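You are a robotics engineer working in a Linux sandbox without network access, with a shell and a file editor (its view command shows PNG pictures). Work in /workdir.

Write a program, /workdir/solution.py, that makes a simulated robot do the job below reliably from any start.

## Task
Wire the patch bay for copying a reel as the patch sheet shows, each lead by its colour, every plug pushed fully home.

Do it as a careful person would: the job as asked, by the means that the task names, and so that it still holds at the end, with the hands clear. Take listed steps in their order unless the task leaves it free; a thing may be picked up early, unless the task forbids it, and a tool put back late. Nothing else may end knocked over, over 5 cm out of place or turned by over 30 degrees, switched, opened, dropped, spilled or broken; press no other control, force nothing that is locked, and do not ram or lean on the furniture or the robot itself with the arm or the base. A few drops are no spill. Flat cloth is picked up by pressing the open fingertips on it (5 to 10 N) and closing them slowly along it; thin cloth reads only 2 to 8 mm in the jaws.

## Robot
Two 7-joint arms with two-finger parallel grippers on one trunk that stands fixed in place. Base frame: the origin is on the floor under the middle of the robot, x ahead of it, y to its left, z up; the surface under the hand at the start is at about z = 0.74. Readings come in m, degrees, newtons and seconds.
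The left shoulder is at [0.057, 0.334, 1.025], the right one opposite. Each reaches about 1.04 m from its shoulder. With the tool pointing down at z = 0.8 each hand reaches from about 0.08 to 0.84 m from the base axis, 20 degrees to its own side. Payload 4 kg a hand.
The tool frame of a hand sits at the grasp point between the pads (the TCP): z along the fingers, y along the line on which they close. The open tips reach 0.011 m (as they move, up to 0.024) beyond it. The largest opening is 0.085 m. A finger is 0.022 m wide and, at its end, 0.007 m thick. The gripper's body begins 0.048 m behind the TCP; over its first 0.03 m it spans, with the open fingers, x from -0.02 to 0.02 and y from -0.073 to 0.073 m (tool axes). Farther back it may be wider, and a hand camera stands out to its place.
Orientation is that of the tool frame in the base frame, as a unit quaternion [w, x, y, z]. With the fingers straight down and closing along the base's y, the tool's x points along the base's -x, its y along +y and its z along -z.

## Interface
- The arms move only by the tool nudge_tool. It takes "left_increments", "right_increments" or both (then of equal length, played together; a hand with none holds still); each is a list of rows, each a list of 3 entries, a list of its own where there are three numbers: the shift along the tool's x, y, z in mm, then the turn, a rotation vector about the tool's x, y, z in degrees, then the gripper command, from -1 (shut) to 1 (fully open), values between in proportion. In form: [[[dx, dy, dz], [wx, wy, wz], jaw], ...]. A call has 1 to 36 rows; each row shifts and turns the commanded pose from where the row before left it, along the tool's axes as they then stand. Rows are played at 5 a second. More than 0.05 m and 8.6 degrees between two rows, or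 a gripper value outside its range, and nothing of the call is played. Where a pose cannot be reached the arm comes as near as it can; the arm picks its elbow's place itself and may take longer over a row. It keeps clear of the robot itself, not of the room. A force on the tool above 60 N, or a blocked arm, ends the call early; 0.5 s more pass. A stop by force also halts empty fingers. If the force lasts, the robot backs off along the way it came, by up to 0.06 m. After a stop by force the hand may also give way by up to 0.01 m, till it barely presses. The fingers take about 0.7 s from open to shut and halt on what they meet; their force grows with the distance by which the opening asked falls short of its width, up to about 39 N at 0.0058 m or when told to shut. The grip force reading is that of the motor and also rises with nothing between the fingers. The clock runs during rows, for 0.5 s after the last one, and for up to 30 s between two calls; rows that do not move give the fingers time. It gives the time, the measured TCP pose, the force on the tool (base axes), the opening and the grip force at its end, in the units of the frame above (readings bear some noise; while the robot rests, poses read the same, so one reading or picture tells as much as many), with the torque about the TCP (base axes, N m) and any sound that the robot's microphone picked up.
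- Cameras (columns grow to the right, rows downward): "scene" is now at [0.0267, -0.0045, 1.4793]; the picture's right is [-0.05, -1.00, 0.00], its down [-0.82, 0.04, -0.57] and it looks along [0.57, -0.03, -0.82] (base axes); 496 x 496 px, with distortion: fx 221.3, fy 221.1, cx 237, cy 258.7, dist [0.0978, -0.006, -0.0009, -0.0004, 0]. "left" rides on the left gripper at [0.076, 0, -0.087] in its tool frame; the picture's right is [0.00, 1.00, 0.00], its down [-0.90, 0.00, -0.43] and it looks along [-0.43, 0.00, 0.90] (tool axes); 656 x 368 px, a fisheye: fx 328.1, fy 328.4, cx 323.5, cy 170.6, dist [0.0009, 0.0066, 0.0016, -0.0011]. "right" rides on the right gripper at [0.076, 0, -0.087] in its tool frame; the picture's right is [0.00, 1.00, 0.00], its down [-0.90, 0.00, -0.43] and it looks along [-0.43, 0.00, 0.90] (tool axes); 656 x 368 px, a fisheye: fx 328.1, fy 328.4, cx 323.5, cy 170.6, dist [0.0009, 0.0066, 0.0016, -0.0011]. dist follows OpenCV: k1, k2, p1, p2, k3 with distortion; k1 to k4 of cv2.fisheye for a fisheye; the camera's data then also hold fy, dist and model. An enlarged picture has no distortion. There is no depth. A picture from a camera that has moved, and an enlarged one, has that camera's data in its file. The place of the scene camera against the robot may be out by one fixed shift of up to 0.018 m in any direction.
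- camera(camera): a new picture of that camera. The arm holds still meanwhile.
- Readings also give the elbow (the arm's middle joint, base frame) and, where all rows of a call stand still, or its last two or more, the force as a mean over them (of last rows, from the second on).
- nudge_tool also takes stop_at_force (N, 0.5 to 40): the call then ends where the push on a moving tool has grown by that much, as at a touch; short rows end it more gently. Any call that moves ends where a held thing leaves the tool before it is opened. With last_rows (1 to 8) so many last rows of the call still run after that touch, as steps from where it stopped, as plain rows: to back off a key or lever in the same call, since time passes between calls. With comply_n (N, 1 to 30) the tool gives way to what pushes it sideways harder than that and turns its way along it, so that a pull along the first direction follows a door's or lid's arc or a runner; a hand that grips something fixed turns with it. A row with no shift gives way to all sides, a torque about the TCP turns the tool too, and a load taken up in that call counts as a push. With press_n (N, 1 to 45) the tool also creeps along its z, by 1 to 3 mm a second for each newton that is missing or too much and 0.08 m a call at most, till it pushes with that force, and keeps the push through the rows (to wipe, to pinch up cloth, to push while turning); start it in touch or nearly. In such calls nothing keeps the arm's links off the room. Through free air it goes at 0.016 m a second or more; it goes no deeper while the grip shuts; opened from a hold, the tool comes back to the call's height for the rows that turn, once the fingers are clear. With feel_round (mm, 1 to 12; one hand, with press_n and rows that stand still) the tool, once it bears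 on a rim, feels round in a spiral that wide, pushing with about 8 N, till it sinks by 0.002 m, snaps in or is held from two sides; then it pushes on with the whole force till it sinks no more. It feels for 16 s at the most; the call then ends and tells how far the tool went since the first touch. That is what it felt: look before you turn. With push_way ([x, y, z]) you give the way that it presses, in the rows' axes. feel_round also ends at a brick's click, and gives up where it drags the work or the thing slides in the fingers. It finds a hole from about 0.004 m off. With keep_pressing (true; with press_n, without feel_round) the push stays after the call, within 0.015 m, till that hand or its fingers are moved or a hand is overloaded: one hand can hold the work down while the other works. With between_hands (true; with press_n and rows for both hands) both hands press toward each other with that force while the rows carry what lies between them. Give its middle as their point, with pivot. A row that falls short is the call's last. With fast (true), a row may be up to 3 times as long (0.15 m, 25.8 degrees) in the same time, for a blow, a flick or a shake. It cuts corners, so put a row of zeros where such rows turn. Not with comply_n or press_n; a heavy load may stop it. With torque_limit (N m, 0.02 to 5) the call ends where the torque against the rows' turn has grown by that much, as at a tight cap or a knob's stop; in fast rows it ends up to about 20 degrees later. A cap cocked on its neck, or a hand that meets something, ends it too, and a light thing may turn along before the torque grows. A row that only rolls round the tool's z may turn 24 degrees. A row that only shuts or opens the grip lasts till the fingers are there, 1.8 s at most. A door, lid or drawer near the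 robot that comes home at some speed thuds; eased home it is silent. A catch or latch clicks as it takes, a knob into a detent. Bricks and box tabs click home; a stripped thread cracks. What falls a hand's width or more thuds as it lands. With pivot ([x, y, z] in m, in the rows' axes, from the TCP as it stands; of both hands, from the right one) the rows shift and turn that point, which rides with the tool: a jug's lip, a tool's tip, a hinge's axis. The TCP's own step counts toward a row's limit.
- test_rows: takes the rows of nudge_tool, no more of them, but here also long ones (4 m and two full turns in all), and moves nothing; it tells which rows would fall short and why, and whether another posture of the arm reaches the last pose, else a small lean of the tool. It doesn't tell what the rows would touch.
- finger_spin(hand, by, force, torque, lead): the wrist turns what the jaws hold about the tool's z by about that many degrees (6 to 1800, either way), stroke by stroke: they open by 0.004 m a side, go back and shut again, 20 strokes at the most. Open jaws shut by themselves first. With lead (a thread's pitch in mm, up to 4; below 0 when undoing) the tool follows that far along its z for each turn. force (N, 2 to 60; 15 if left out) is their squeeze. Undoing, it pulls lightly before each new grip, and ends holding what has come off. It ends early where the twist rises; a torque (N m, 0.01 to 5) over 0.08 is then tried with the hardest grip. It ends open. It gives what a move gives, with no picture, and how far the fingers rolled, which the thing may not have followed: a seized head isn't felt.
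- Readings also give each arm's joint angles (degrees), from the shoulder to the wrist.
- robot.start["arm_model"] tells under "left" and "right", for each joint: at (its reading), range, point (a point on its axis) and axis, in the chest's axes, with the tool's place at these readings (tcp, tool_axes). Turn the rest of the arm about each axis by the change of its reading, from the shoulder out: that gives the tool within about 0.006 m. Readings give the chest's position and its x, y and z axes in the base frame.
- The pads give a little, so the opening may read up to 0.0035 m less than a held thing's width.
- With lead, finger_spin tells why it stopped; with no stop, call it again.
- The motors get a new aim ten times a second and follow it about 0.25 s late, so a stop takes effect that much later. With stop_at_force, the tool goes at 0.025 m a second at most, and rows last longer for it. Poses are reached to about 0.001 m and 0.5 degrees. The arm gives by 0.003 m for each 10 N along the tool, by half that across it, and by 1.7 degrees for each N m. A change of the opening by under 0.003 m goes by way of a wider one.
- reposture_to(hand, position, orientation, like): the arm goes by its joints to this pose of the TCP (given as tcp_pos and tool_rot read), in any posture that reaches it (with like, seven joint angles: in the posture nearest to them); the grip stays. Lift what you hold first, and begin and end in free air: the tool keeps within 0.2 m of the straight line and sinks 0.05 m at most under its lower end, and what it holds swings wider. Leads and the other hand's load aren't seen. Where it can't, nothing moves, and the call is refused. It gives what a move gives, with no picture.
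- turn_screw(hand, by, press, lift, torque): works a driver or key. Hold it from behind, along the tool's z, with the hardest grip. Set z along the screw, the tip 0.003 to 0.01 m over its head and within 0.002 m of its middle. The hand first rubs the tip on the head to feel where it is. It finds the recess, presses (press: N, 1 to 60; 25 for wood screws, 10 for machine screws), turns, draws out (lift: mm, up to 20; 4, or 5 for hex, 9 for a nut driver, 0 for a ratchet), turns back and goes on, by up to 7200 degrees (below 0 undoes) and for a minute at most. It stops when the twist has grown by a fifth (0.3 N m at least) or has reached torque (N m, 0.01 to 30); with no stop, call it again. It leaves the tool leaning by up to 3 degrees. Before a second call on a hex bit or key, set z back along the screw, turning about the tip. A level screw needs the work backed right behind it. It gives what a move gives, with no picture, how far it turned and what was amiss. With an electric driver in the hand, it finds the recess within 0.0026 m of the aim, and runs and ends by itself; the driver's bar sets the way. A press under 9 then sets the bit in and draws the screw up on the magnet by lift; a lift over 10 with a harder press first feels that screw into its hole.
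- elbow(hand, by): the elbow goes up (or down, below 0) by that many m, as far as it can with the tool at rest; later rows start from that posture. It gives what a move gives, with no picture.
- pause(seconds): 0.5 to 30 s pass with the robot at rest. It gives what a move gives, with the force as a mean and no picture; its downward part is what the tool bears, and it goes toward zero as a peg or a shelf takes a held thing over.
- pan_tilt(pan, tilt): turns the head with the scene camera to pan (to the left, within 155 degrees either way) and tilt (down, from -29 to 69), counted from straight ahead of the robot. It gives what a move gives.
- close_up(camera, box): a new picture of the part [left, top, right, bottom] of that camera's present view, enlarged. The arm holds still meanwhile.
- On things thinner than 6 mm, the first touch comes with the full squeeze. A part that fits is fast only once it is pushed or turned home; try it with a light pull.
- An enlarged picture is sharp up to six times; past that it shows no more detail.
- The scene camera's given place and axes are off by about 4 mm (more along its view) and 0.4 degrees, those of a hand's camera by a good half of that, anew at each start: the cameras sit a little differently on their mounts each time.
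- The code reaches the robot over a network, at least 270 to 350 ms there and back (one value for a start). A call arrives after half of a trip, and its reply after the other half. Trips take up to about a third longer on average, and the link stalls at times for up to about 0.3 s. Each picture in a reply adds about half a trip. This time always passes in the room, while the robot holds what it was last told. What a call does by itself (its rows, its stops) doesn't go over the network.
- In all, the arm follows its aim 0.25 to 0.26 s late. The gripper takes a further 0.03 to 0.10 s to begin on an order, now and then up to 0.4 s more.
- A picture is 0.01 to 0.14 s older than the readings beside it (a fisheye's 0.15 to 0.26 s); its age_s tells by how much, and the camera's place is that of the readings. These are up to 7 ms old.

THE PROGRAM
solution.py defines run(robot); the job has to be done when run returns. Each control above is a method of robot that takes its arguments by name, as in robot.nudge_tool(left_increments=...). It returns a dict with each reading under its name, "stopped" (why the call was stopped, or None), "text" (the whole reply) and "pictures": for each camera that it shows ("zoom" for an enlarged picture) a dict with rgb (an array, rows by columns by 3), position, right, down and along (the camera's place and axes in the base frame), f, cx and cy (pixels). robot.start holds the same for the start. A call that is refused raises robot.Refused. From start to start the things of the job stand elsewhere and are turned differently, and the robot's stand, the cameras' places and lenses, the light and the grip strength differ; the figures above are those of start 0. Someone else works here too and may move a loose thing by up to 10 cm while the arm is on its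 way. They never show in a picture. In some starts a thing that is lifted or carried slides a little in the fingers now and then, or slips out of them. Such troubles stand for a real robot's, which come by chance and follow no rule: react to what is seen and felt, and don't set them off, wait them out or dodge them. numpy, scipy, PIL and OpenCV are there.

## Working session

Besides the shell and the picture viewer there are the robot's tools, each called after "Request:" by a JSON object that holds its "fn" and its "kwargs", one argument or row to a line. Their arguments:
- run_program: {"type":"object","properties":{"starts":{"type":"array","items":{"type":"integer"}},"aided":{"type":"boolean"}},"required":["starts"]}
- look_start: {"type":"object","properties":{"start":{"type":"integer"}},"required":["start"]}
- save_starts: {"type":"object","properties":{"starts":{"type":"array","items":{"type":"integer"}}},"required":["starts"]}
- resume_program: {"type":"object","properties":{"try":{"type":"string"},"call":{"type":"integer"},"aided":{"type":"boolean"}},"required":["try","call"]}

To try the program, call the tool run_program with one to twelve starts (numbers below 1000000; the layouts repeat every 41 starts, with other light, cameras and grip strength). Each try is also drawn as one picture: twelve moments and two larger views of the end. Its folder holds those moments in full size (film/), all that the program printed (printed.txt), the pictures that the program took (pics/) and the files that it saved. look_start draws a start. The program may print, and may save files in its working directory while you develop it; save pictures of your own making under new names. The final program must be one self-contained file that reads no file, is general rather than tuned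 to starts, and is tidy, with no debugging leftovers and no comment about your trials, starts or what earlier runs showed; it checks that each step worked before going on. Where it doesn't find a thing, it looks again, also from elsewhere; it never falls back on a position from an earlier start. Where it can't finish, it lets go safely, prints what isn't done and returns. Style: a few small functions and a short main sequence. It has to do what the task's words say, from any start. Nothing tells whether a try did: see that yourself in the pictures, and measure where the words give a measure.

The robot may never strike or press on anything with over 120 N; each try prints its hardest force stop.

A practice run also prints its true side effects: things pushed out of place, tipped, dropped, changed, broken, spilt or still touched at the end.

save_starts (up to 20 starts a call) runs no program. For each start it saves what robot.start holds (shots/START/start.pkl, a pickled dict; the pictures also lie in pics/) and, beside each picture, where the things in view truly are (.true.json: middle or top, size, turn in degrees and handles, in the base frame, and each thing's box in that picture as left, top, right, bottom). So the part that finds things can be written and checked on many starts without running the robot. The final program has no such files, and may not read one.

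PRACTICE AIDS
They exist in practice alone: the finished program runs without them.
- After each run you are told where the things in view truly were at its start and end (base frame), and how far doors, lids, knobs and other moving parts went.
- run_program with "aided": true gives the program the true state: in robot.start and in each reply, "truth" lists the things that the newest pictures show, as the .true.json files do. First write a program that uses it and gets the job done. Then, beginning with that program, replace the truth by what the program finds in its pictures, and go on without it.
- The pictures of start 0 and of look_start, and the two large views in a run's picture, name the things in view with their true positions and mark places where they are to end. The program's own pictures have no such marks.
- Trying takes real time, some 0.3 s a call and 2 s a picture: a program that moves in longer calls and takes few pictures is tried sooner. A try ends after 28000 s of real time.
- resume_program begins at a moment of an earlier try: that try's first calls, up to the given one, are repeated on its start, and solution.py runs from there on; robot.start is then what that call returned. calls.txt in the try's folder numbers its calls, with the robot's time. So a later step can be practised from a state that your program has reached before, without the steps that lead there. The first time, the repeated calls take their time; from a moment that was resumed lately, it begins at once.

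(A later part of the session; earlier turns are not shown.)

View /workdir/v/a.png

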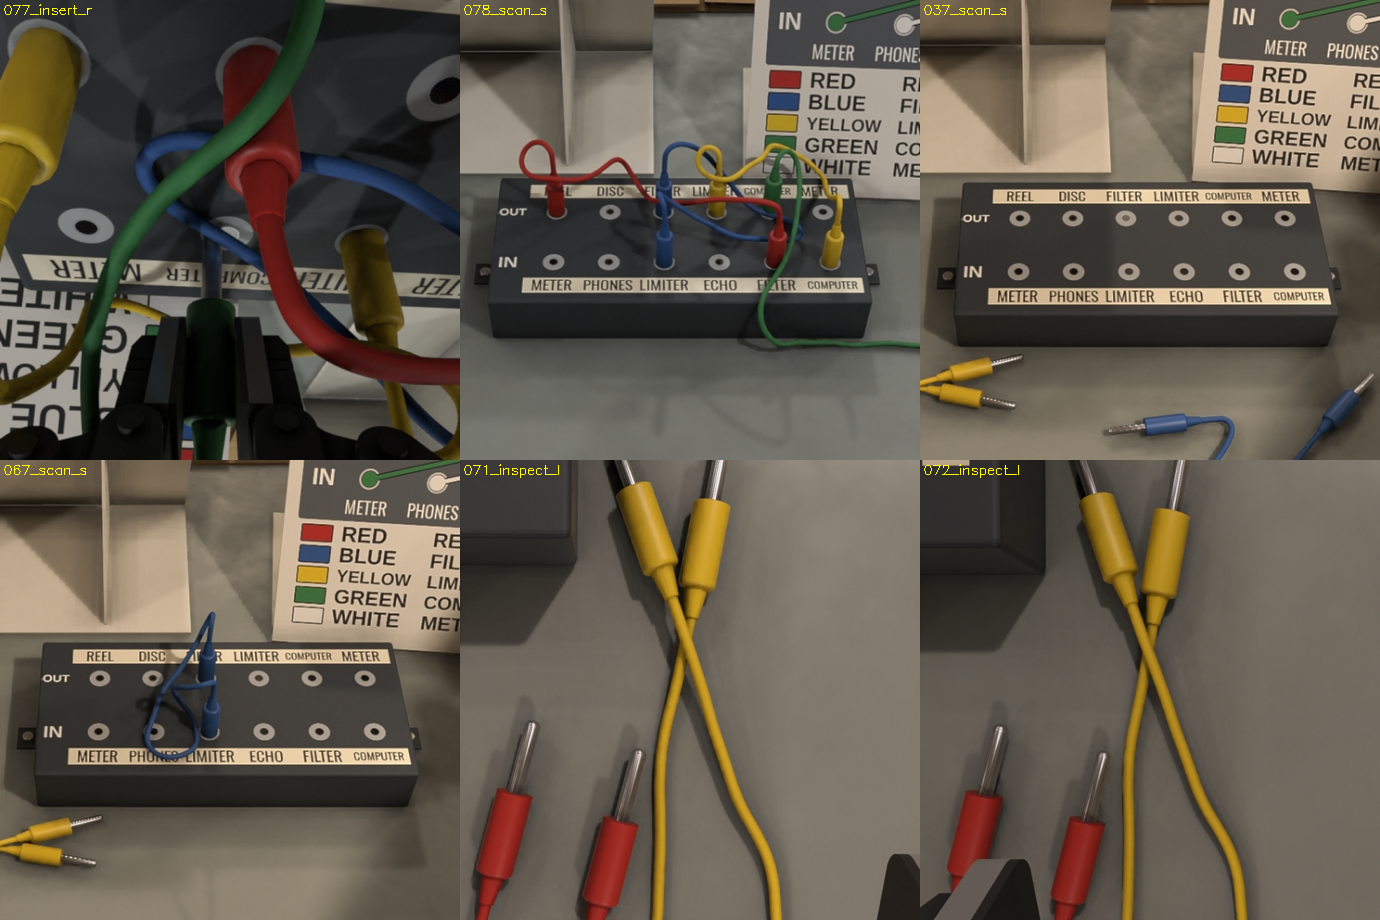

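```bash
cd /workdir && wc -l src/*.py && cat src/a_head.py src/b_vision.py
```

```text
  155 src/a_head.py
  303 src/b_vision.py
  179 src/c_robot.py
   98 src/d_plan.py
  499 src/e_job.py
 1234 total
"""Wire the patch bay as the patch sheet shows.

A lead's first plug is gripped at a slant and pushed home, and on the way its second plug is
laid down in front of the bay. That one is gripped from above and pushed home with the hand
almost level. Lengths are in metres and angles in degrees.
"""
from collections import namedtuple
from contextlib import suppress
from itertools import product

import cv2
import numpy as np
from scipy.ndimage import map_coordinates
from scipy.optimize import least_squares, minimize
from scipy.spatial.transform import Rotation

TABLE_Z = 0.74
UP = np.array([0.0, 0.0, 1.0])

# The bay: its height, the spacing of its sockets, and the radius of the ring round each.
BAY_HEIGHT, COLUMN_GAP, ROW_GAP, RING = 0.05, 0.047, 0.060, 0.009
SOCKETS = np.array([[(0.5 - row) * ROW_GAP, (2.5 - column) * COLUMN_GAP, 0.0]
                    for row in range(2) for column in range(6)])
BAY_OUTLINE = ((-0.075, 0.075), (-0.150, 0.168))

# A plug: the lengths of its pin, barrel and strain relief, and its radii.
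PIN, BARREL, RELIEF = 0.030, 0.034, 0.012
PIN_RADIUS, BARREL_RADIUS, CORD_RADIUS = 0.0031, 0.0075, 0.0023

# The sheet: its size and lean, and its diagram's width and lower and upper edge.
SHEET_WIDTH, SHEET_HEIGHT, SHEET_LEAN = 0.42, 0.297, 30.0
DIAGRAM = (0.395, 0.116, 0.262)

# Each lead's log(red/green) and log(blue/green) against the grey of the table.
HUES = {"red": (1.1, -0.1), "blue": (-0.37, 0.44), "yellow": (0.10, -0.75),
        "green": (-0.52, -0.41), "white": (0.0, 0.0)}

# The robot: its jaws' opening, a height above all on the table, and an arm's joints at rest.
FULL_OPENING, CLEAR_Z = 0.085, TABLE_Z + 0.36
REST_JOINTS = [-88, 23, -65, 85, 3, 93, 113]
SHOULDER, HAND_LENGTH, WRIST_SPAN = np.array([0.057, 0.334, 1.025]), 0.31, (0.28, 0.732)

# The hand's headings, dips and distances for its first looks at the bay.
CALIBRATION_VIEWS = [(10, 45, 0.27), (90, 65, 0.31), (70, 60, 0.23), (180, 115, 0.28), (180, 115, 0.20)]

# The hand's tilts against a plug, below zero with the camera on the side of the cord. The slant
# suits every socket, the steep ones only those at the bay's front and ends.
SLANT, STEEP = 30, (-78, -68, -58)

# Where, from the barrel's middle, a plug can be gripped: on the barrel, the pin or the strain relief.
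ON_BARREL, ON_PIN, ON_RELIEF = 0.0, 0.035, -0.031

# How far behind the bay's middle the hands may go; the stands are beyond that.
REAR = 0.14

# The strip of table in front of the bay, and the way over it (to the side of the socket,
# height) on which a hanging lead lays its lower plug down.
STRIP = -0.175
LAYING = [(0.13, 0.485), (0.13, 0.42), (0.07, 0.39), (0.01, 0.32), (-0.01, 0.24)]

# Where, from the bay, a hand looks for lost plugs, and how many setbacks a lead may have.
SEARCH_PLACES = [(x, y) for y in (0.3, 0.18, 0.42, 0.06) for x in (-0.17, -0.05, 0.07)]
PATIENCE = 15

# Where a pin feels for its socket.
PECKS = [(a * 0.0018, 0.0, 0.0) for a in (0, -1, 1, -2, -3, -4, 2, 3)] + [(0.0, 0.0015, 0.0), (0.0, -0.0015, 0.0)]

# The ways in which a pin sweeps cords off its socket: the angle from straight out over the bay's
# edge, and the height from which it comes down behind them.
SWEEPS = [(0, 0.012), (35, 0.035), (-35, 0.035), (0, 0.035), (50, 0.012), (-50, 0.012)]

# A socket, the heading of the plug in it, and whether that is the first plug of its lead.
Target = namedtuple("Target", "socket heading first")


class Plug(namedtuple("Plug", "centre axis score")):
    """The middle of a plug's barrel, the way its pin points, and how well it was seen."""

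    @property
    def heading(self):
        return np.degrees(np.arctan2(self.axis[1], self.axis[0]))

    @property
    def dip(self):
        return np.degrees(np.arcsin(-self.axis[2]))

    @property
    def tip(self):
        return self.centre + (BARREL / 2 + PIN) * self.axis


class Pose(namedtuple("Pose", "position heading dip bank", defaults=[0.0])):
    """A pose of the tool. It points along direction(heading, dip), with the camera on top at
    dip 0 and on the side of the heading at dip 90, and is then banked about the heading."""

    LEVEL = np.array([[0, 0, 1], [0, -1, 0], [1, 0, 0]])

    @classmethod
    def of(cls, position, axes):
        heading, bank, dip = Rotation.from_matrix(axes @ cls.LEVEL).as_euler("ZXY", degrees=True)
        return cls(position, heading, dip, bank)

    @property
    def axes(self):
        turn = Rotation.from_euler("ZXY", [self.heading, self.bank, self.dip], degrees=True)
        return turn.as_matrix() @ self.LEVEL

    def shifted(self, shift):
        return self._replace(position=self.position + shift)

    def raised(self, height):
        return self.shifted(height * UP)

    def withdrawn(self, distance):
        return self.shifted(-distance * self.axes[:, 2])


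class Trouble(Exception):
    """A step did not work out."""


def turn_z(angle):
    c, s = np.cos(np.radians(angle)), np.sin(np.radians(angle))
    return np.array([[c, -s, 0.0], [s, c, 0.0], [0.0, 0.0, 1.0]])


def direction(heading, dip=0.0):
    """The unit vector at a heading about z, pointing below the horizontal by dip."""
    h, d = np.broadcast_arrays(np.radians(heading), np.radians(dip))
    return np.stack([np.cos(h) * np.cos(d), np.sin(h) * np.cos(d), -np.sin(d)], axis=-1)


def wrap(angle):
    return (angle + 180) % 360 - 180


def unit(vector):
    return vector / np.maximum(np.linalg.norm(vector, axis=-1, keepdims=True), 1e-9)


def lattice(xs, ys, zs):
    return np.stack(np.meshgrid(xs, ys, zs), axis=-1).reshape(-1, 3)


class Place:
    """Where an upright thing stands and how it is turned."""

    def __init__(self, x, y, z, turn):
        self.origin, self.turn, self.axes = np.array([x, y, z]), turn, turn_z(turn)

    def to_base(self, points):
        return self.origin + np.asarray(points) @ self.axes.T

    def to_own(self, points):
        return (np.asarray(points) - self.origin) @ self.axes


# ---------------------------------------------------------------- pictures

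class View:
    """An enlarged picture and the pose of its camera, corrected by a small shift and turn."""

    def __init__(self, picture, correction=np.zeros(6), grey=np.zeros(2)):
        self.picture, self.grey = picture, grey
        axes = np.column_stack([picture[k] for k in ("right", "down", "along")])
        self.position = picture["position"] + axes @ correction[:3]
        self.axes = axes @ Rotation.from_rotvec(correction[3:]).as_matrix()
        self.f, self.middle = picture["f"], np.array([picture["cx"], picture["cy"]])

    def project(self, points):
        seen = (points - self.position) @ self.axes
        return self.middle + self.f * seen[..., :2] / np.maximum(seen[..., 2:], 1e-3)

    def at_height(self, pixel, z):
        ray = self.axes @ np.append((pixel - self.middle) / self.f, 1.0)
        return self.position + np.multiply.outer((z - self.position[2]) / ray[2], ray)

    def sample(self, image, points, outside=0.0):
        pixels = self.project(points)
        return map_coordinates(image, [pixels[..., 1], pixels[..., 0]], order=1, cval=outside)

    def tones(self, blur=0.8):
        """Log brightness and hue of each pixel."""
        rgb = cv2.GaussianBlur(self.picture["rgb"].astype(np.float32), (0, 0), blur)
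        log = np.log(rgb + 4)
        return log.mean(axis=2), log[..., [0, 2]] - log[..., [1]] - self.grey

    def likeness(self, colour, scale):
        """How much each pixel looks like the lead of that colour, from 0 to 1; scale is
        the number of pixels to a metre where the lead is."""
        brightness, hue = self.tones()
        if colour != "white":
            return hue_likeness(hue, colour).astype(np.float32)
        usual = cv2.medianBlur((40 * brightness).astype(np.uint8), min(int(0.08 * scale), 250) | 1) / 40
        rise = brightness - np.maximum(cv2.morphologyEx(brightness, cv2.MORPH_OPEN, disc(0.026 * scale)), usual)
        plain = np.clip(2.5 - np.linalg.norm(hue, axis=2) / 0.16, 0, 1)
        return (np.clip(rise / 0.2 - 0.35, 0, 1) * plain).astype(np.float32)


def disc(width):
    return cv2.getStructuringElement(cv2.MORPH_ELLIPSE, (int(width) | 1,) * 2)


def hue_likeness(hue, colour):
    x, y = np.array(HUES[colour]) / np.sum(np.square(HUES[colour]))
    along, across = hue @ [x, y], np.abs(hue @ [y, -x])
    return np.clip(2.2 * (np.minimum(along, 1.5) - 1.2 * across) - 0.5, 0, 1)


# ---------------------------------------------------------------- the bay

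def find_bay(view, around, reach):
    """The place whose twelve socket rings fit the picture best, or None."""
    step = 0.001
    offsets = np.arange(-reach, reach, step)
    plane = around + np.stack(np.broadcast_arrays(offsets[:, None], offsets, 0), axis=-1)
    flat = view.sample(view.tones()[0], plane, outside=5.0).astype(np.float32)
    radius = np.hypot(*np.mgrid[-16:17, -16:17]) * step
    ring, angle = (radius > 0.005) & (radius < 0.008), np.arctan2(*np.mgrid[-16:17, -16:17])
    contrasts = []
    for quarter in range(4):
        around_ring = ((radius > 0.0105) & (radius < 0.014)
                       & (np.cos(angle - quarter * np.pi / 2) > 0.7))
        contrasts.append(cv2.filter2D(flat, -1, ring / ring.sum() - around_ring / around_ring.sum()))
    ringlike = np.pad(np.clip(np.min(contrasts, axis=0), 0, 0.4), 140)
    n, best = len(offsets), (0.0, None)
    for turn in range(-40, 41):
        shifts = np.round(SOCKETS @ turn_z(turn).T / step).astype(int) + 140
        fit = sum(ringlike[i:i + n, j:j + n] for i, j, _ in shifts) / len(shifts)
        i, j = np.unravel_index(fit.argmax(), fit.shape)
        if fit[i, j] > best[0]:
            best = fit[i, j], Place(*plane[i, j], turn)
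    return best[1] if best[0] > 0.2 else None


def table_grey(view, bay):
    """The hue that the grey table has in front of the bay."""
    hue = View(view.picture).tones()[1]
    points = bay.to_base(lattice(np.linspace(-0.17, -0.09, 9), np.linspace(-0.15, 0.15, 31), [-BAY_HEIGHT]))
    return np.array([np.nanmedian(view.sample(hue[..., k], points, np.nan)) for k in (0, 1)])


def ring_pixel(view, brightness, centre):
    """The pixel at the middle of the socket ring near that point, or None."""
    spokes = direction(np.arange(0, 360, 7.5))
    terms = np.column_stack([spokes[:, :2], np.ones(len(spokes))])
    for span in (0.004, 0.002, 0.001):
        radii = RING + np.linspace(-span, span, 41)
        profiles = view.sample(brightness, centre + spokes[:, None] * radii[:, None], np.nan)
        if np.isnan(profiles).any():
            return None
        fall = -np.gradient(profiles, axis=1)
        weights = np.clip(fall - 0.5 * fall.max(axis=1, keepdims=True), 0, None) + 1e-9
        edge = weights @ radii / weights.sum(axis=1)
        good = np.ones(len(spokes), bool)
        for _ in range(4):
            circle = np.linalg.lstsq(terms[good], edge[good], rcond=None)[0]
            misfit = np.abs(terms @ circle - edge)
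            good = misfit <= max(2.5 * np.median(misfit), 5e-5)
        centre = centre + [circle[0], circle[1], 0.0]
    if np.median(misfit) > 1.2e-4 or abs(circle[2] - RING) > 8e-4:
        return None
    return view.project(centre)


def ring_pixels(view, bay):
    """{socket number: pixel} for the rings that the picture shows."""
    brightness = np.exp(view.tones()[0])
    found = {k: ring_pixel(view, brightness, p) for k, p in enumerate(bay.to_base(SOCKETS))}
    return {k: pixel for k, pixel in found.items() if pixel is not None}


def nearby_ring_pixels(view, bay):
    """The same for a bay that may be some millimetres from where the camera expects it."""
    shifts = lattice([0, -0.005, 0.005], [0, -0.005, 0.005], [0])
    return max((ring_pixels(view, Place(*bay.origin + shift, bay.turn)) for shift in shifts), key=len)


def looks_empty(view, socket, colour):
    """Whether the dark hole shows at that socket's place, or nothing of its plug's colour does."""
    brightness, hue = view.tones()
    hole, *ring = view.sample(brightness, np.vstack([socket, socket + 0.7 * RING * direction(np.arange(0, 360, 30))]))
    barrel = socket + lattice([0], [-0.004, 0, 0.004], np.linspace(0, 0.03, 8))
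    return (np.percentile(ring, 25) - hole > 0.9
            or colour != "white" and view.sample(hue_likeness(hue, colour), barrel).mean() < 0.05)


def fit_bay_and_camera(sightings, bay, spread):
    """The bay's place and the camera's correction that explain (picture, ring pixels) pairs.

    spread tells how far each of the ten unknowns may be from its first guess."""
    guess = np.r_[bay.origin, bay.turn, np.zeros(6)]

    def misfit(x):
        sockets = Place(*x[:4]).to_base(SOCKETS)
        parts = [View(picture, x[4:]).project(sockets[list(rings)]) - list(rings.values())
                 for picture, rings in sightings if rings]
        return np.r_[np.concatenate(parts).ravel() / 0.3, (x - guess) / spread]

    x = least_squares(misfit, guess, loss="soft_l1", x_scale=spread).x
    return Place(*x[:4]), x[4:]


# ---------------------------------------------------------------- the sheet

def on_sheet(sheet, right, up):
    """Points of the sheet's face, measured from the middle of its lower edge."""
    lean = np.radians(SHEET_LEAN)
    right, up = np.broadcast_arrays(right, up)
    return sheet.to_base(np.stack([up * np.sin(lean), -right, up * np.cos(lean)], axis=-1))


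def dark_quadrangles(view):
    """Corners (clockwise from the upper left) of large dark patches with a bright border."""
    brightness = view.tones()[0]
    paper = cv2.blur(cv2.dilate(brightness, np.ones((21, 21))), (15, 15))
    masks = [brightness < level for level in np.arange(5.3, 3.6, -0.12)]
    for mask in masks + [brightness < paper - drop for drop in (0.3, 0.5)]:
        mask = cv2.morphologyEx(mask.astype(np.uint8), cv2.MORPH_OPEN, np.ones((3, 3)))
        for outline in cv2.findContours(mask, cv2.RETR_LIST, cv2.CHAIN_APPROX_SIMPLE)[0]:
            if cv2.contourArea(outline) > 0.03 * mask.size:
                hull = cv2.convexHull(outline)
                corners = cv2.approxPolyDP(hull, 0.02 * cv2.arcLength(hull, True), True)[:, 0]
                if len(corners) == 4:
                    yield np.roll(corners, -corners.sum(axis=1).argmin(), axis=0).astype(np.float32)


def dot_colours(view, corners):
    """The colour of each of the diagram's twelve dots; None for an empty one."""
    brightness, hue = view.tones()
    warp = cv2.getPerspectiveTransform(np.float32([[0, 0], [1, 0], [1, 1], [0, 1]]), corners)
    dots = np.float32([[0.154 * (column + 1), row] for row in (0.264, 0.736) for column in range(6)])
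    pixels = np.round(cv2.perspectiveTransform(dots[None], warp)[0]).astype(int)
    panels = np.round(cv2.perspectiveTransform(dots[None] + np.float32([0.077, 0]), warp)[0])
    panel = np.median([brightness[int(v), int(u)] for u, v in panels[[0, 1, 2, 3, 4, 6, 7, 8, 9, 10]]])
    colours = []
    for u, v in pixels:
        patch = np.s_[v - 1:v + 2, u - 1:u + 2]
        likeness = {c: hue_likeness(hue[patch], c).mean() for c in HUES if c != "white"}
        likeness["white"] = 0.3 * (brightness[patch].mean() > panel + 0.15)
        colour = max(likeness, key=likeness.get)
        colours.append(colour if likeness[colour] > 0.25 else None)
    return colours


def read_sheet(view):
    """The sheet's place and {colour: (out socket, in socket)}, or None."""
    width, low, high = DIAGRAM
    right, up = np.array([-1, 1, 1, -1]) * width / 2, np.array([high, high, low, low])
    for corners in dark_quadrangles(view):
        guess = np.r_[view.at_height(corners.mean(axis=0), TABLE_Z + 0.16)[:2] - [0.1, 0], TABLE_Z, 0]
        fit = least_squares(lambda x: np.r_[(view.project(on_sheet(Place(*x), right, up)) - corners).ravel(),
                                            (x[2] - TABLE_Z) / 0.001], guess)
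        if np.abs(fit.fun).max() < 8:
            colours = dot_colours(view, corners)
            if all(colours[:6].count(c) == 1 and colours[6:].count(c) == 1 for c in HUES):
                return Place(*fit.x), {c: (colours.index(c), colours.index(c, 6)) for c in HUES}
    return None


# ---------------------------------------------------------------- loose plugs

def plug_pattern(white):
    """Points round a plug as (along, across, end, weight), with weights above zero where
    its colour belongs. Points at an end move outward when the plug is seen aslant."""
    half, side = BARREL / 2, BARREL_RADIUS
    groups = [
        (0.45, [(a, b, 0) for a in np.linspace(-0.012, 0.012, 5) for b in (0.002 - side, 0, side - 0.002)]),
        (0.25, [(e * (half - 0.002), b, e) for e in (-1, 1) for b in (-0.005, 0.005)]),
        (0.30, [(-half - a, 0, 0) for a in (0.006, 0.010, 0.015, 0.020)]),
        (-0.60, [(a, e * (side + 0.002), 0) for a in np.linspace(-0.012, 0.012, 4) for e in (-1, 1)]),
        (-0.30, [(-half - a, b, -1) for a in (0.003, 0.008) for b in (-0.0062, 0.0062)]),
        (-0.30, [(half + a, b, 1) for a in (0.002, 0.007) for b in (-0.0052, 0.0052)]),
        (-0.15, [(half + PIN + a, 0, 0) for a in (0.004, 0.009)] if white
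         else [(half + a, 0, 1) for a in (0.005, 0.012, 0.020)]),
    ]
    return np.array([(*point, weight / len(points)) for weight, points in groups for point in points]).T


class Search:
    """Looks for plugs of one colour in views of the place round a point."""

    def __init__(self, views, colour, point):
        self.views, self.pattern = views, plug_pattern(colour == "white")
        self.scales = [view.f / np.linalg.norm(point - view.position) for view in views]
        self.likeness = [cv2.GaussianBlur(view.likeness(colour, scale), (0, 0), 0.0008 * scale)
                         for view, scale in zip(views, self.scales)]

    def scores(self, centres, axes):
        """How well plugs at those centres and along those axes fit the views, up to 1."""
        along, across, end, weight = self.pattern
        total = 0.0
        for view, likeness in zip(self.views, self.likeness):
            ray = unit(centres - view.position)
            side = np.cross(axes, ray)
            slant = np.abs(np.sum(axes * ray, axis=-1)) / np.maximum(np.linalg.norm(side, axis=-1), 0.4)
            bulge = end * np.sqrt(np.maximum(BARREL_RADIUS ** 2 - across ** 2, 0)) * slant[..., None]
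            points = (centres[..., None, :] + (along + bulge)[..., None] * axes[..., None, :]
                      + across[:, None] * unit(side)[..., None, :])
            total = total + view.sample(likeness, points) @ weight
        return total / len(self.views)

    def thick_spots(self):
        """Pixels of the first view in the middle of patches about as thick as a barrel, glints bridged."""
        radius = BARREL_RADIUS * self.scales[0]
        mask = cv2.morphologyEx((self.likeness[0] > 0.4).astype(np.uint8), cv2.MORPH_CLOSE, disc(0.5 * radius))
        depth = cv2.distanceTransform(mask, cv2.DIST_L2, 5)
        depth = cv2.GaussianBlur(depth, (0, 0), 0.6 * radius)
        peaks = depth >= cv2.dilate(depth, np.ones((int(2 * radius) | 1,) * 2))
        return np.argwhere(peaks & (depth > 0.3 * radius) & (depth < 1.3 * radius))[:, ::-1].astype(float)

    def refine(self, plug, free=False):
        """The best fit near that plug; its height and dip change only if they are free."""
        side = direction(plug.heading + 90)
        changes = np.zeros((5, 6))
        changes[[0, 1, 3], [0, 1, 2]] = 0.002
        changes[[2, 4], 3:] = 0.1 * side, 0.15 * np.cross(plug.axis, side)
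        changes = changes[:5 if free else 3]

        def changed(amounts):
            centre, axis = np.split(np.r_[plug.centre, plug.axis] + amounts @ changes, 2)
            return Plug(centre, unit(axis), float(self.scores(centre, unit(axis))))

        simplex = np.vstack([np.zeros(len(changes)), np.eye(len(changes))])
        return changed(minimize(lambda amounts: -changed(amounts).score, simplex[0], method="Nelder-Mead",
                                options={"initial_simplex": simplex, "xatol": 0.02, "fatol": 1e-4}).x)

    def plugs(self, heights, dips, least):
        """The plugs in sight at about those heights and dips, best first."""
        axes, found = direction(*np.meshgrid(np.arange(-180, 180, 12.0), dips)).reshape(-1, 3), []
        for pixel in self.thick_spots():
            spots = self.views[0].at_height(pixel, np.array(heights))
            seen = [view.sample(likeness, spots) for view, likeness in zip(self.views, self.likeness)]
            spots = spots[np.min(seen, axis=0) > 0.3]
            centres = spots[:, None, None] + np.array([-0.006, 0, 0.006])[:, None, None] * axes
            scores = self.scores(centres, np.broadcast_to(axes, centres.shape))
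            if scores.size and scores.max() > 0.3:
                i, j, k = np.unravel_index(scores.argmax(), scores.shape)
                found.append(self.refine(Plug(centres[i, j, k], axes[k], 0), free=len(heights) > 1))
        return distinct([plug for plug in found if plug.score > least])


def distinct(plugs):
    """The plugs, best first, without second sightings of the same one."""
    kept = []
    for plug in sorted(plugs, key=lambda plug: -plug.score):
        if all(np.linalg.norm(plug.centre - other.centre) > 0.013 for other in kept):
            kept.append(plug)
    return kept


def slit_offset(view, pose):
    """How far along the tool's y the dark slit between the shut pads shows."""
    across = np.arange(-0.005, 0.005, 0.0001)
    points = pose.position + lattice([0.011], across, np.linspace(0.0, 0.016, 9)) @ pose.axes.T
    profile = view.sample(view.tones()[0], points).reshape(len(across), -1).mean(axis=1)
    darkness = np.convolve(profile, np.repeat([1, -1, 1], [7, 14, 7]), "valid")
    return across[darkness.argmax() + 14] - 0.00005
```

```bash
cd /workdir && cat src/c_robot.py src/d_plan.py
```

```text
# ---------------------------------------------------------------- the robot

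class Camera:
    """One of the robot's cameras, with what has been learnt about its mount and colour cast."""

    def __init__(self, robot, name):
        self.robot, self.name = robot, name
        self.correction, self.grey = np.zeros(6), np.zeros(2)
        self.refresh()

    def refresh(self):
        self.lens = self.robot.camera(camera=self.name)["pictures"][self.name]
        self.position = self.lens["position"]
        self.axes = np.column_stack([self.lens[k] for k in ("right", "down", "along")])

    def look(self, point, radius):
        """An enlarged view of what lies within that radius of the point."""
        lens, (height, width) = self.lens, self.lens["rgb"].shape[:2]
        seen = (point - self.position) @ self.axes + radius * direction([45, 135, 225, 315]) * 2 ** 0.5
        off = np.linalg.norm(seen[:, :2], axis=1)
        angle = np.arctan2(off, seen[:, 2])
        if lens.get("model") != "fisheye":
            angle = np.tan(np.minimum(angle, 1.1))
        pixels = [lens["cx"], lens["cy"]] + (lens["f"] * angle / off)[:, None] * seen[:, :2]
        low = np.clip(pixels.min(axis=0), 0, [width - 40, height - 40])
        high = np.clip(pixels.max(axis=0), low + 40, [width, height])
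        reply = self.robot.close_up(camera=self.name, box=[int(v) for v in (*low, *high)])
        return View(reply["pictures"]["zoom"], self.correction, self.grey)


class Hand:
    """One arm with its gripper and camera."""

    def __init__(self, robot, side):
        self.robot, self.side, self.sign = robot, side, 1 if side == "left" else -1
        self.reading, self.sounds = robot.pause(seconds=0.5), ""
        self.opening, self.parked = self.read("gripper_width"), False
        self.camera, self.bay, self.hold, self.offset = Camera(robot, side), None, None, 0.0
        pose = self.pose()
        self.mount = (self.camera.position - pose.position) @ pose.axes, pose.axes.T @ self.camera.axes

    def read(self, name):
        return self.reading[f"{self.side}_{name}"]

    def pose(self):
        """The pose of the point midway between the pads."""
        w, x, y, z = self.read("tool_rot")
        axes = Rotation.from_quat([x, y, z, w]).as_matrix()
        return Pose.of(self.read("tcp_pos") + self.offset * axes[:, 1], axes)

    def height(self):
        return self.pose().position[2]

    def holds(self):
        return self.opening == 0 and self.read("gripper_width") > 0.002

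    def jaw(self):
        return float(np.clip(2 * self.opening / FULL_OPENING - 1, -1, 1))

    def between(self, poses, step, turn):
        """Poses at most that far apart on the way from the first of these through the others,
        with the headings kept within the turn that the wrist can cover."""
        middle = -40 * self.sign
        stations = [np.r_[pose.position, middle + wrap(pose.heading - middle), pose.dip, pose.bank] for pose in poses]
        for start, change in zip(stations, np.diff(stations, axis=0)):
            count = int(max(np.linalg.norm(change[:3]) / step, np.abs(change[3:]).sum() / turn)) + 1
            for station in start + np.arange(1, count + 1)[:, None] / count * change:
                yield Pose(station[:3], *station[3:])

    def rows(self, poses, step, turn=8.4):
        last, rows = self.pose(), []
        for pose in self.between([last, *poses], step, turn):
            axes = last.axes
            spin = Rotation.from_matrix(axes.T @ pose.axes).as_rotvec(degrees=True)
            rows.append([(1000 * (pose.position - last.position) @ axes).tolist(), spin.tolist(), self.jaw()])
            last = pose
        return rows

    def spans(self, *poses):
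        """Whether, all along the way, the wrist is neither too near to the shoulder nor too far from it."""
        shoulder = SHOULDER * [1, self.sign, 1]
        return all(WRIST_SPAN[0] < np.linalg.norm(pose.withdrawn(HAND_LENGTH).position - shoulder) < WRIST_SPAN[1]
                   for pose in (poses[0], *self.between(poses, 0.1, 30)))

    def reaches(self, *poses):
        rows = {f"{self.side}_increments": self.rows(poses, 0.3, 90)}
        with suppress(self.robot.Refused):
            return self.spans(*poses) and "short" not in self.robot.test_rows(**rows)["text"]
        return False

    def play(self, rows, **stops):
        """Play the rows; tells whether they were stopped."""
        self.parked = False
        for first in range(0, len(rows), 36):
            self.reading = self.robot.nudge_tool(**{f"{self.side}_increments": rows[first:first + 36]}, **stops)
            self.sounds += self.reading.get("heard") or ""
            if self.reading["stopped"]:
                return True
        return False

    def move(self, *poses, step=0.04, **stops):
        """Go through free air by way of the poses."""
        stopped = self.play(self.rows(poses, step), **stops)
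        if stopped or np.linalg.norm(self.pose().position - poses[-1].position) > 0.015:
            raise Trouble(f"the {self.side} hand did not get where it was sent")

    def carry(self, *poses):
        """Move slowly, and stop if a cord catches on something."""
        self.move(*poses, stop_at_force=6)

    def settle(self, pose):
        """Go to a pose near by and take out what error is left."""
        for _ in range(3):
            self.play(self.rows([pose], 0.02))
            if np.linalg.norm((self.pose().position - pose.position) * [1, 1, 0.5]) < 0.0005:
                break

    def press(self, rise, force):
        """Go up or down slowly until the push has grown by that force."""
        self.play(self.rows([self.pose().raised(rise)], 0.002), stop_at_force=force)

    def nudge(self, shift):
        self.play(self.rows([self.pose().shifted(shift)], 0.005))

    def lift_elbow(self):
        """Bring a low elbow up and away from the robot's mast."""
        rise = SHOULDER[2] + 0.15 - self.read("elbow")[2]
        if rise > 0.02:
            with suppress(self.robot.Refused):
                self.reading = self.robot.elbow(hand=self.side, by=float(rise))

    def grip(self, opening):
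        """Set the jaws; gives the opening that they reach."""
        self.opening = opening
        self.play([[[0, 0, 0], [0, 0, 0], self.jaw()]])
        return self.read("gripper_width")

    def look(self, point, radius):
        pose, (place, axes) = self.pose(), self.mount
        self.camera.position, self.camera.axes = pose.position + pose.axes @ place, pose.axes @ axes
        return self.camera.look(point, radius)

    def viewpoint(self, point, heading, dip, distance):
        """The pose at which the camera faces the point from that distance."""
        pose, (place, axes) = Pose(point, heading, dip), self.mount
        return pose.shifted(-pose.axes @ (place + distance * axes[:, 2]))

    def withdraw(self):
        """Lift the open fingers off the cords and draw them back, giving way if one catches.
        A low wrist goes up as well, to keep away from the shoulder."""
        back = self.pose().withdrawn(0.07).raised(0.025)
        back = back._replace(dip=max(back.dip, 50))
        for force in (5, 5, 12, 25):
            way = [self.pose().raised(0.012), back, back.raised(0.07)]
            if not self.play(self.rows(way, 0.025), stop_at_force=force):
                return
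            self.nudge(0.012 * unit(np.array(self.read("force"))))

    def park(self):
        """Go up and out to the side, where the head's camera sees past the arm."""
        rest = Pose(np.array([0.35, 0.5 * self.sign, CLEAR_Z]), -90 * self.sign, 70)
        orientation = np.roll(Rotation.from_matrix(rest.axes).as_quat(), 1).tolist()
        self.opening = max(self.opening, 0.03)
        for x in (min(self.pose().position[0], 0.47), 0.62, 0.4, 0.55):
            if self.parked:
                return
            (_, y, z), heading, dip, _ = self.pose()
            self.play(self.rows([Pose(np.array([x, y, max(z, CLEAR_Z)]), heading, max(dip, 70))], 0.04))
            if self.height() > CLEAR_Z - 0.12:
                try:
                    self.reading = self.robot.reposture_to(hand=self.side, position=rest.position.tolist(),
                                                           orientation=orientation, like=REST_JOINTS)
                except self.robot.Refused:
                    self.play(self.rows([rest], 0.04))
                self.parked = np.linalg.norm(self.pose().position - rest.position) < 0.05
        if not self.parked:
            raise Trouble(f"the {self.side} hand cannot get out of the way")


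# ---------------------------------------------------------------- grips

class Hold(namedtuple("Hold", "tilt tip")):
    """How a plug lies in the hand: the hand's tilt against it, and its tip in the tool's axes."""

    @classmethod
    def usual(cls, tilt, along=ON_BARREL):
        """The hold near the pads' ends that the fingertips get when they touch the table."""
        sin, cos, sign = abs(np.sin(np.radians(tilt))), np.cos(np.radians(tilt)), np.sign(tilt)
        ahead = 0.024 * cos + 0.011 * sin - 0.010 - along + BARREL / 2 + PIN
        below = 0.024 * sin + 0.011 * abs(cos) - BARREL_RADIUS
        return cls(tilt, np.array([sign * (ahead * sin - below * cos), 0.0, ahead * cos + below * sin]))

    def pose(self, point, heading, dip, bank=0.0):
        """The hand's pose when the tip is at the point and the pin along direction(heading, dip)."""
        if self.tilt < 0:
            heading, dip = heading + 180, 180 - dip
        pose = Pose(point, heading, dip + self.tilt, bank)
        return pose.shifted(-pose.axes @ self.tip)


class Grip(namedtuple("Grip", "plug tilt along bank opening aside")):
    """A way to set the open fingers round a plug."""

    @property
    def hold(self):
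        return Hold.usual(self.tilt, self.along)

    @property
    def pose(self):
        pose = self.hold.pose(self.plug.tip, self.plug.heading, self.plug.dip, self.bank)
        return pose.shifted(self.aside * pose.axes[:, 1])


def plug_balls(plug):
    """A plug and the start of its cord as balls (x, y, z, radius)."""
    parts = [(a, BARREL_RADIUS) for a in np.linspace(-0.013, 0.013, 7)]
    parts += [(BARREL / 2 + a, PIN_RADIUS) for a in np.linspace(0.004, PIN - 0.003, 6)]
    parts += [(-BARREL / 2 - a, 0.004 if a < RELIEF else CORD_RADIUS) for a in np.arange(0.004, 0.03, 0.005)]
    along, radius = np.array(parts).T
    return np.column_stack([plug.centre + along[:, None] * plug.axis, radius])


def balls(points, radius):
    return np.column_stack([points.reshape(-1, 3), np.full(points.size // 3, radius)])


def bay_balls(bay):
    (front, back), (right, left) = BAY_OUTLINE
    inside = lattice(np.linspace(front + 0.004, back - 0.004, 16), np.linspace(right + 0.004, left - 0.004, 32),
                     np.linspace(0.006 - BAY_HEIGHT, -0.004, 5))
    return balls(bay.to_base(inside), 0.004)


def at_end(socket, side):
    """Whether the socket is the last of its row to the left (1) or the right (-1)."""
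    return side * SOCKETS[socket][1] > 2 * COLUMN_GAP


def comes_from_end(hold, socket):
    """A level hand cannot pass over the near row, so it comes to the far row from the bay's end."""
    return hold.tilt != SLANT and socket < 6


def clearance(pose, opening, obstacles):
    """The least distance between the hand and the balls."""
    pad = opening / 2
    boxes = np.array([[-0.011, pad, -0.013, 0.011, pad + 0.007, 0.024],      # pad
                      [-0.009, pad, -0.013, 0.009, pad + 0.013, 0.014],      # finger
                      [-0.015, pad, -0.024, 0.015, pad + 0.024, -0.012],     # knuckle
                      [-0.020, pad, -0.035, 0.020, pad + 0.036, -0.024],     # links
                      [-0.020, 0.0, -0.100, 0.020, 0.072, -0.035],           # body
                      [-0.055, 0.0, -0.122, 0.000, 0.020, -0.085],           # connector
                      [0.000, 0.0, -0.170, 0.100, 0.046, -0.084],            # cameras
                      [-0.048, 0.0, -0.360, 0.048, 0.048, -0.100]])          # wrist
    own = (obstacles[:, :3] - pose.position) @ pose.axes
    own[:, 1] = np.abs(own[:, 1])
    outside = np.maximum(boxes[:, None, :3] - own, own - boxes[:, None, 3:])
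    return (np.linalg.norm(np.maximum(outside, 0), axis=2) - obstacles[:, 3]).min()


def roomiest(grip, obstacles):
    """The room for the hand, and the grip, with the opening and shift that leave the most."""
    obstacles = np.vstack([obstacles, plug_balls(grip.plug)])
    jaws = [(0.022, 0.0), (0.020, 0.0), (0.020, 0.001), (0.020, -0.001)]
    if grip.along != ON_BARREL:
        jaws += [(0.020, 0.004), (0.020, -0.004), (0.015, 0.0), (0.015, 0.002), (0.015, -0.002)]
    grips = [grip._replace(opening=opening, aside=aside) for opening, aside in jaws]
    return max(((round(min(clearance(grip.pose, grip.opening, obstacles), 0.003), 4), grip) for grip in grips),
               key=lambda option: option[0])


def over(pose):
    """A pose well above this one, and nearer to the robot if this one is far off."""
    x, _, z = pose.position
    return pose.shifted([min(0.66 - x, 0.0), 0.0, np.clip(CLEAR_Z - z, 0.0, 0.13)])
```

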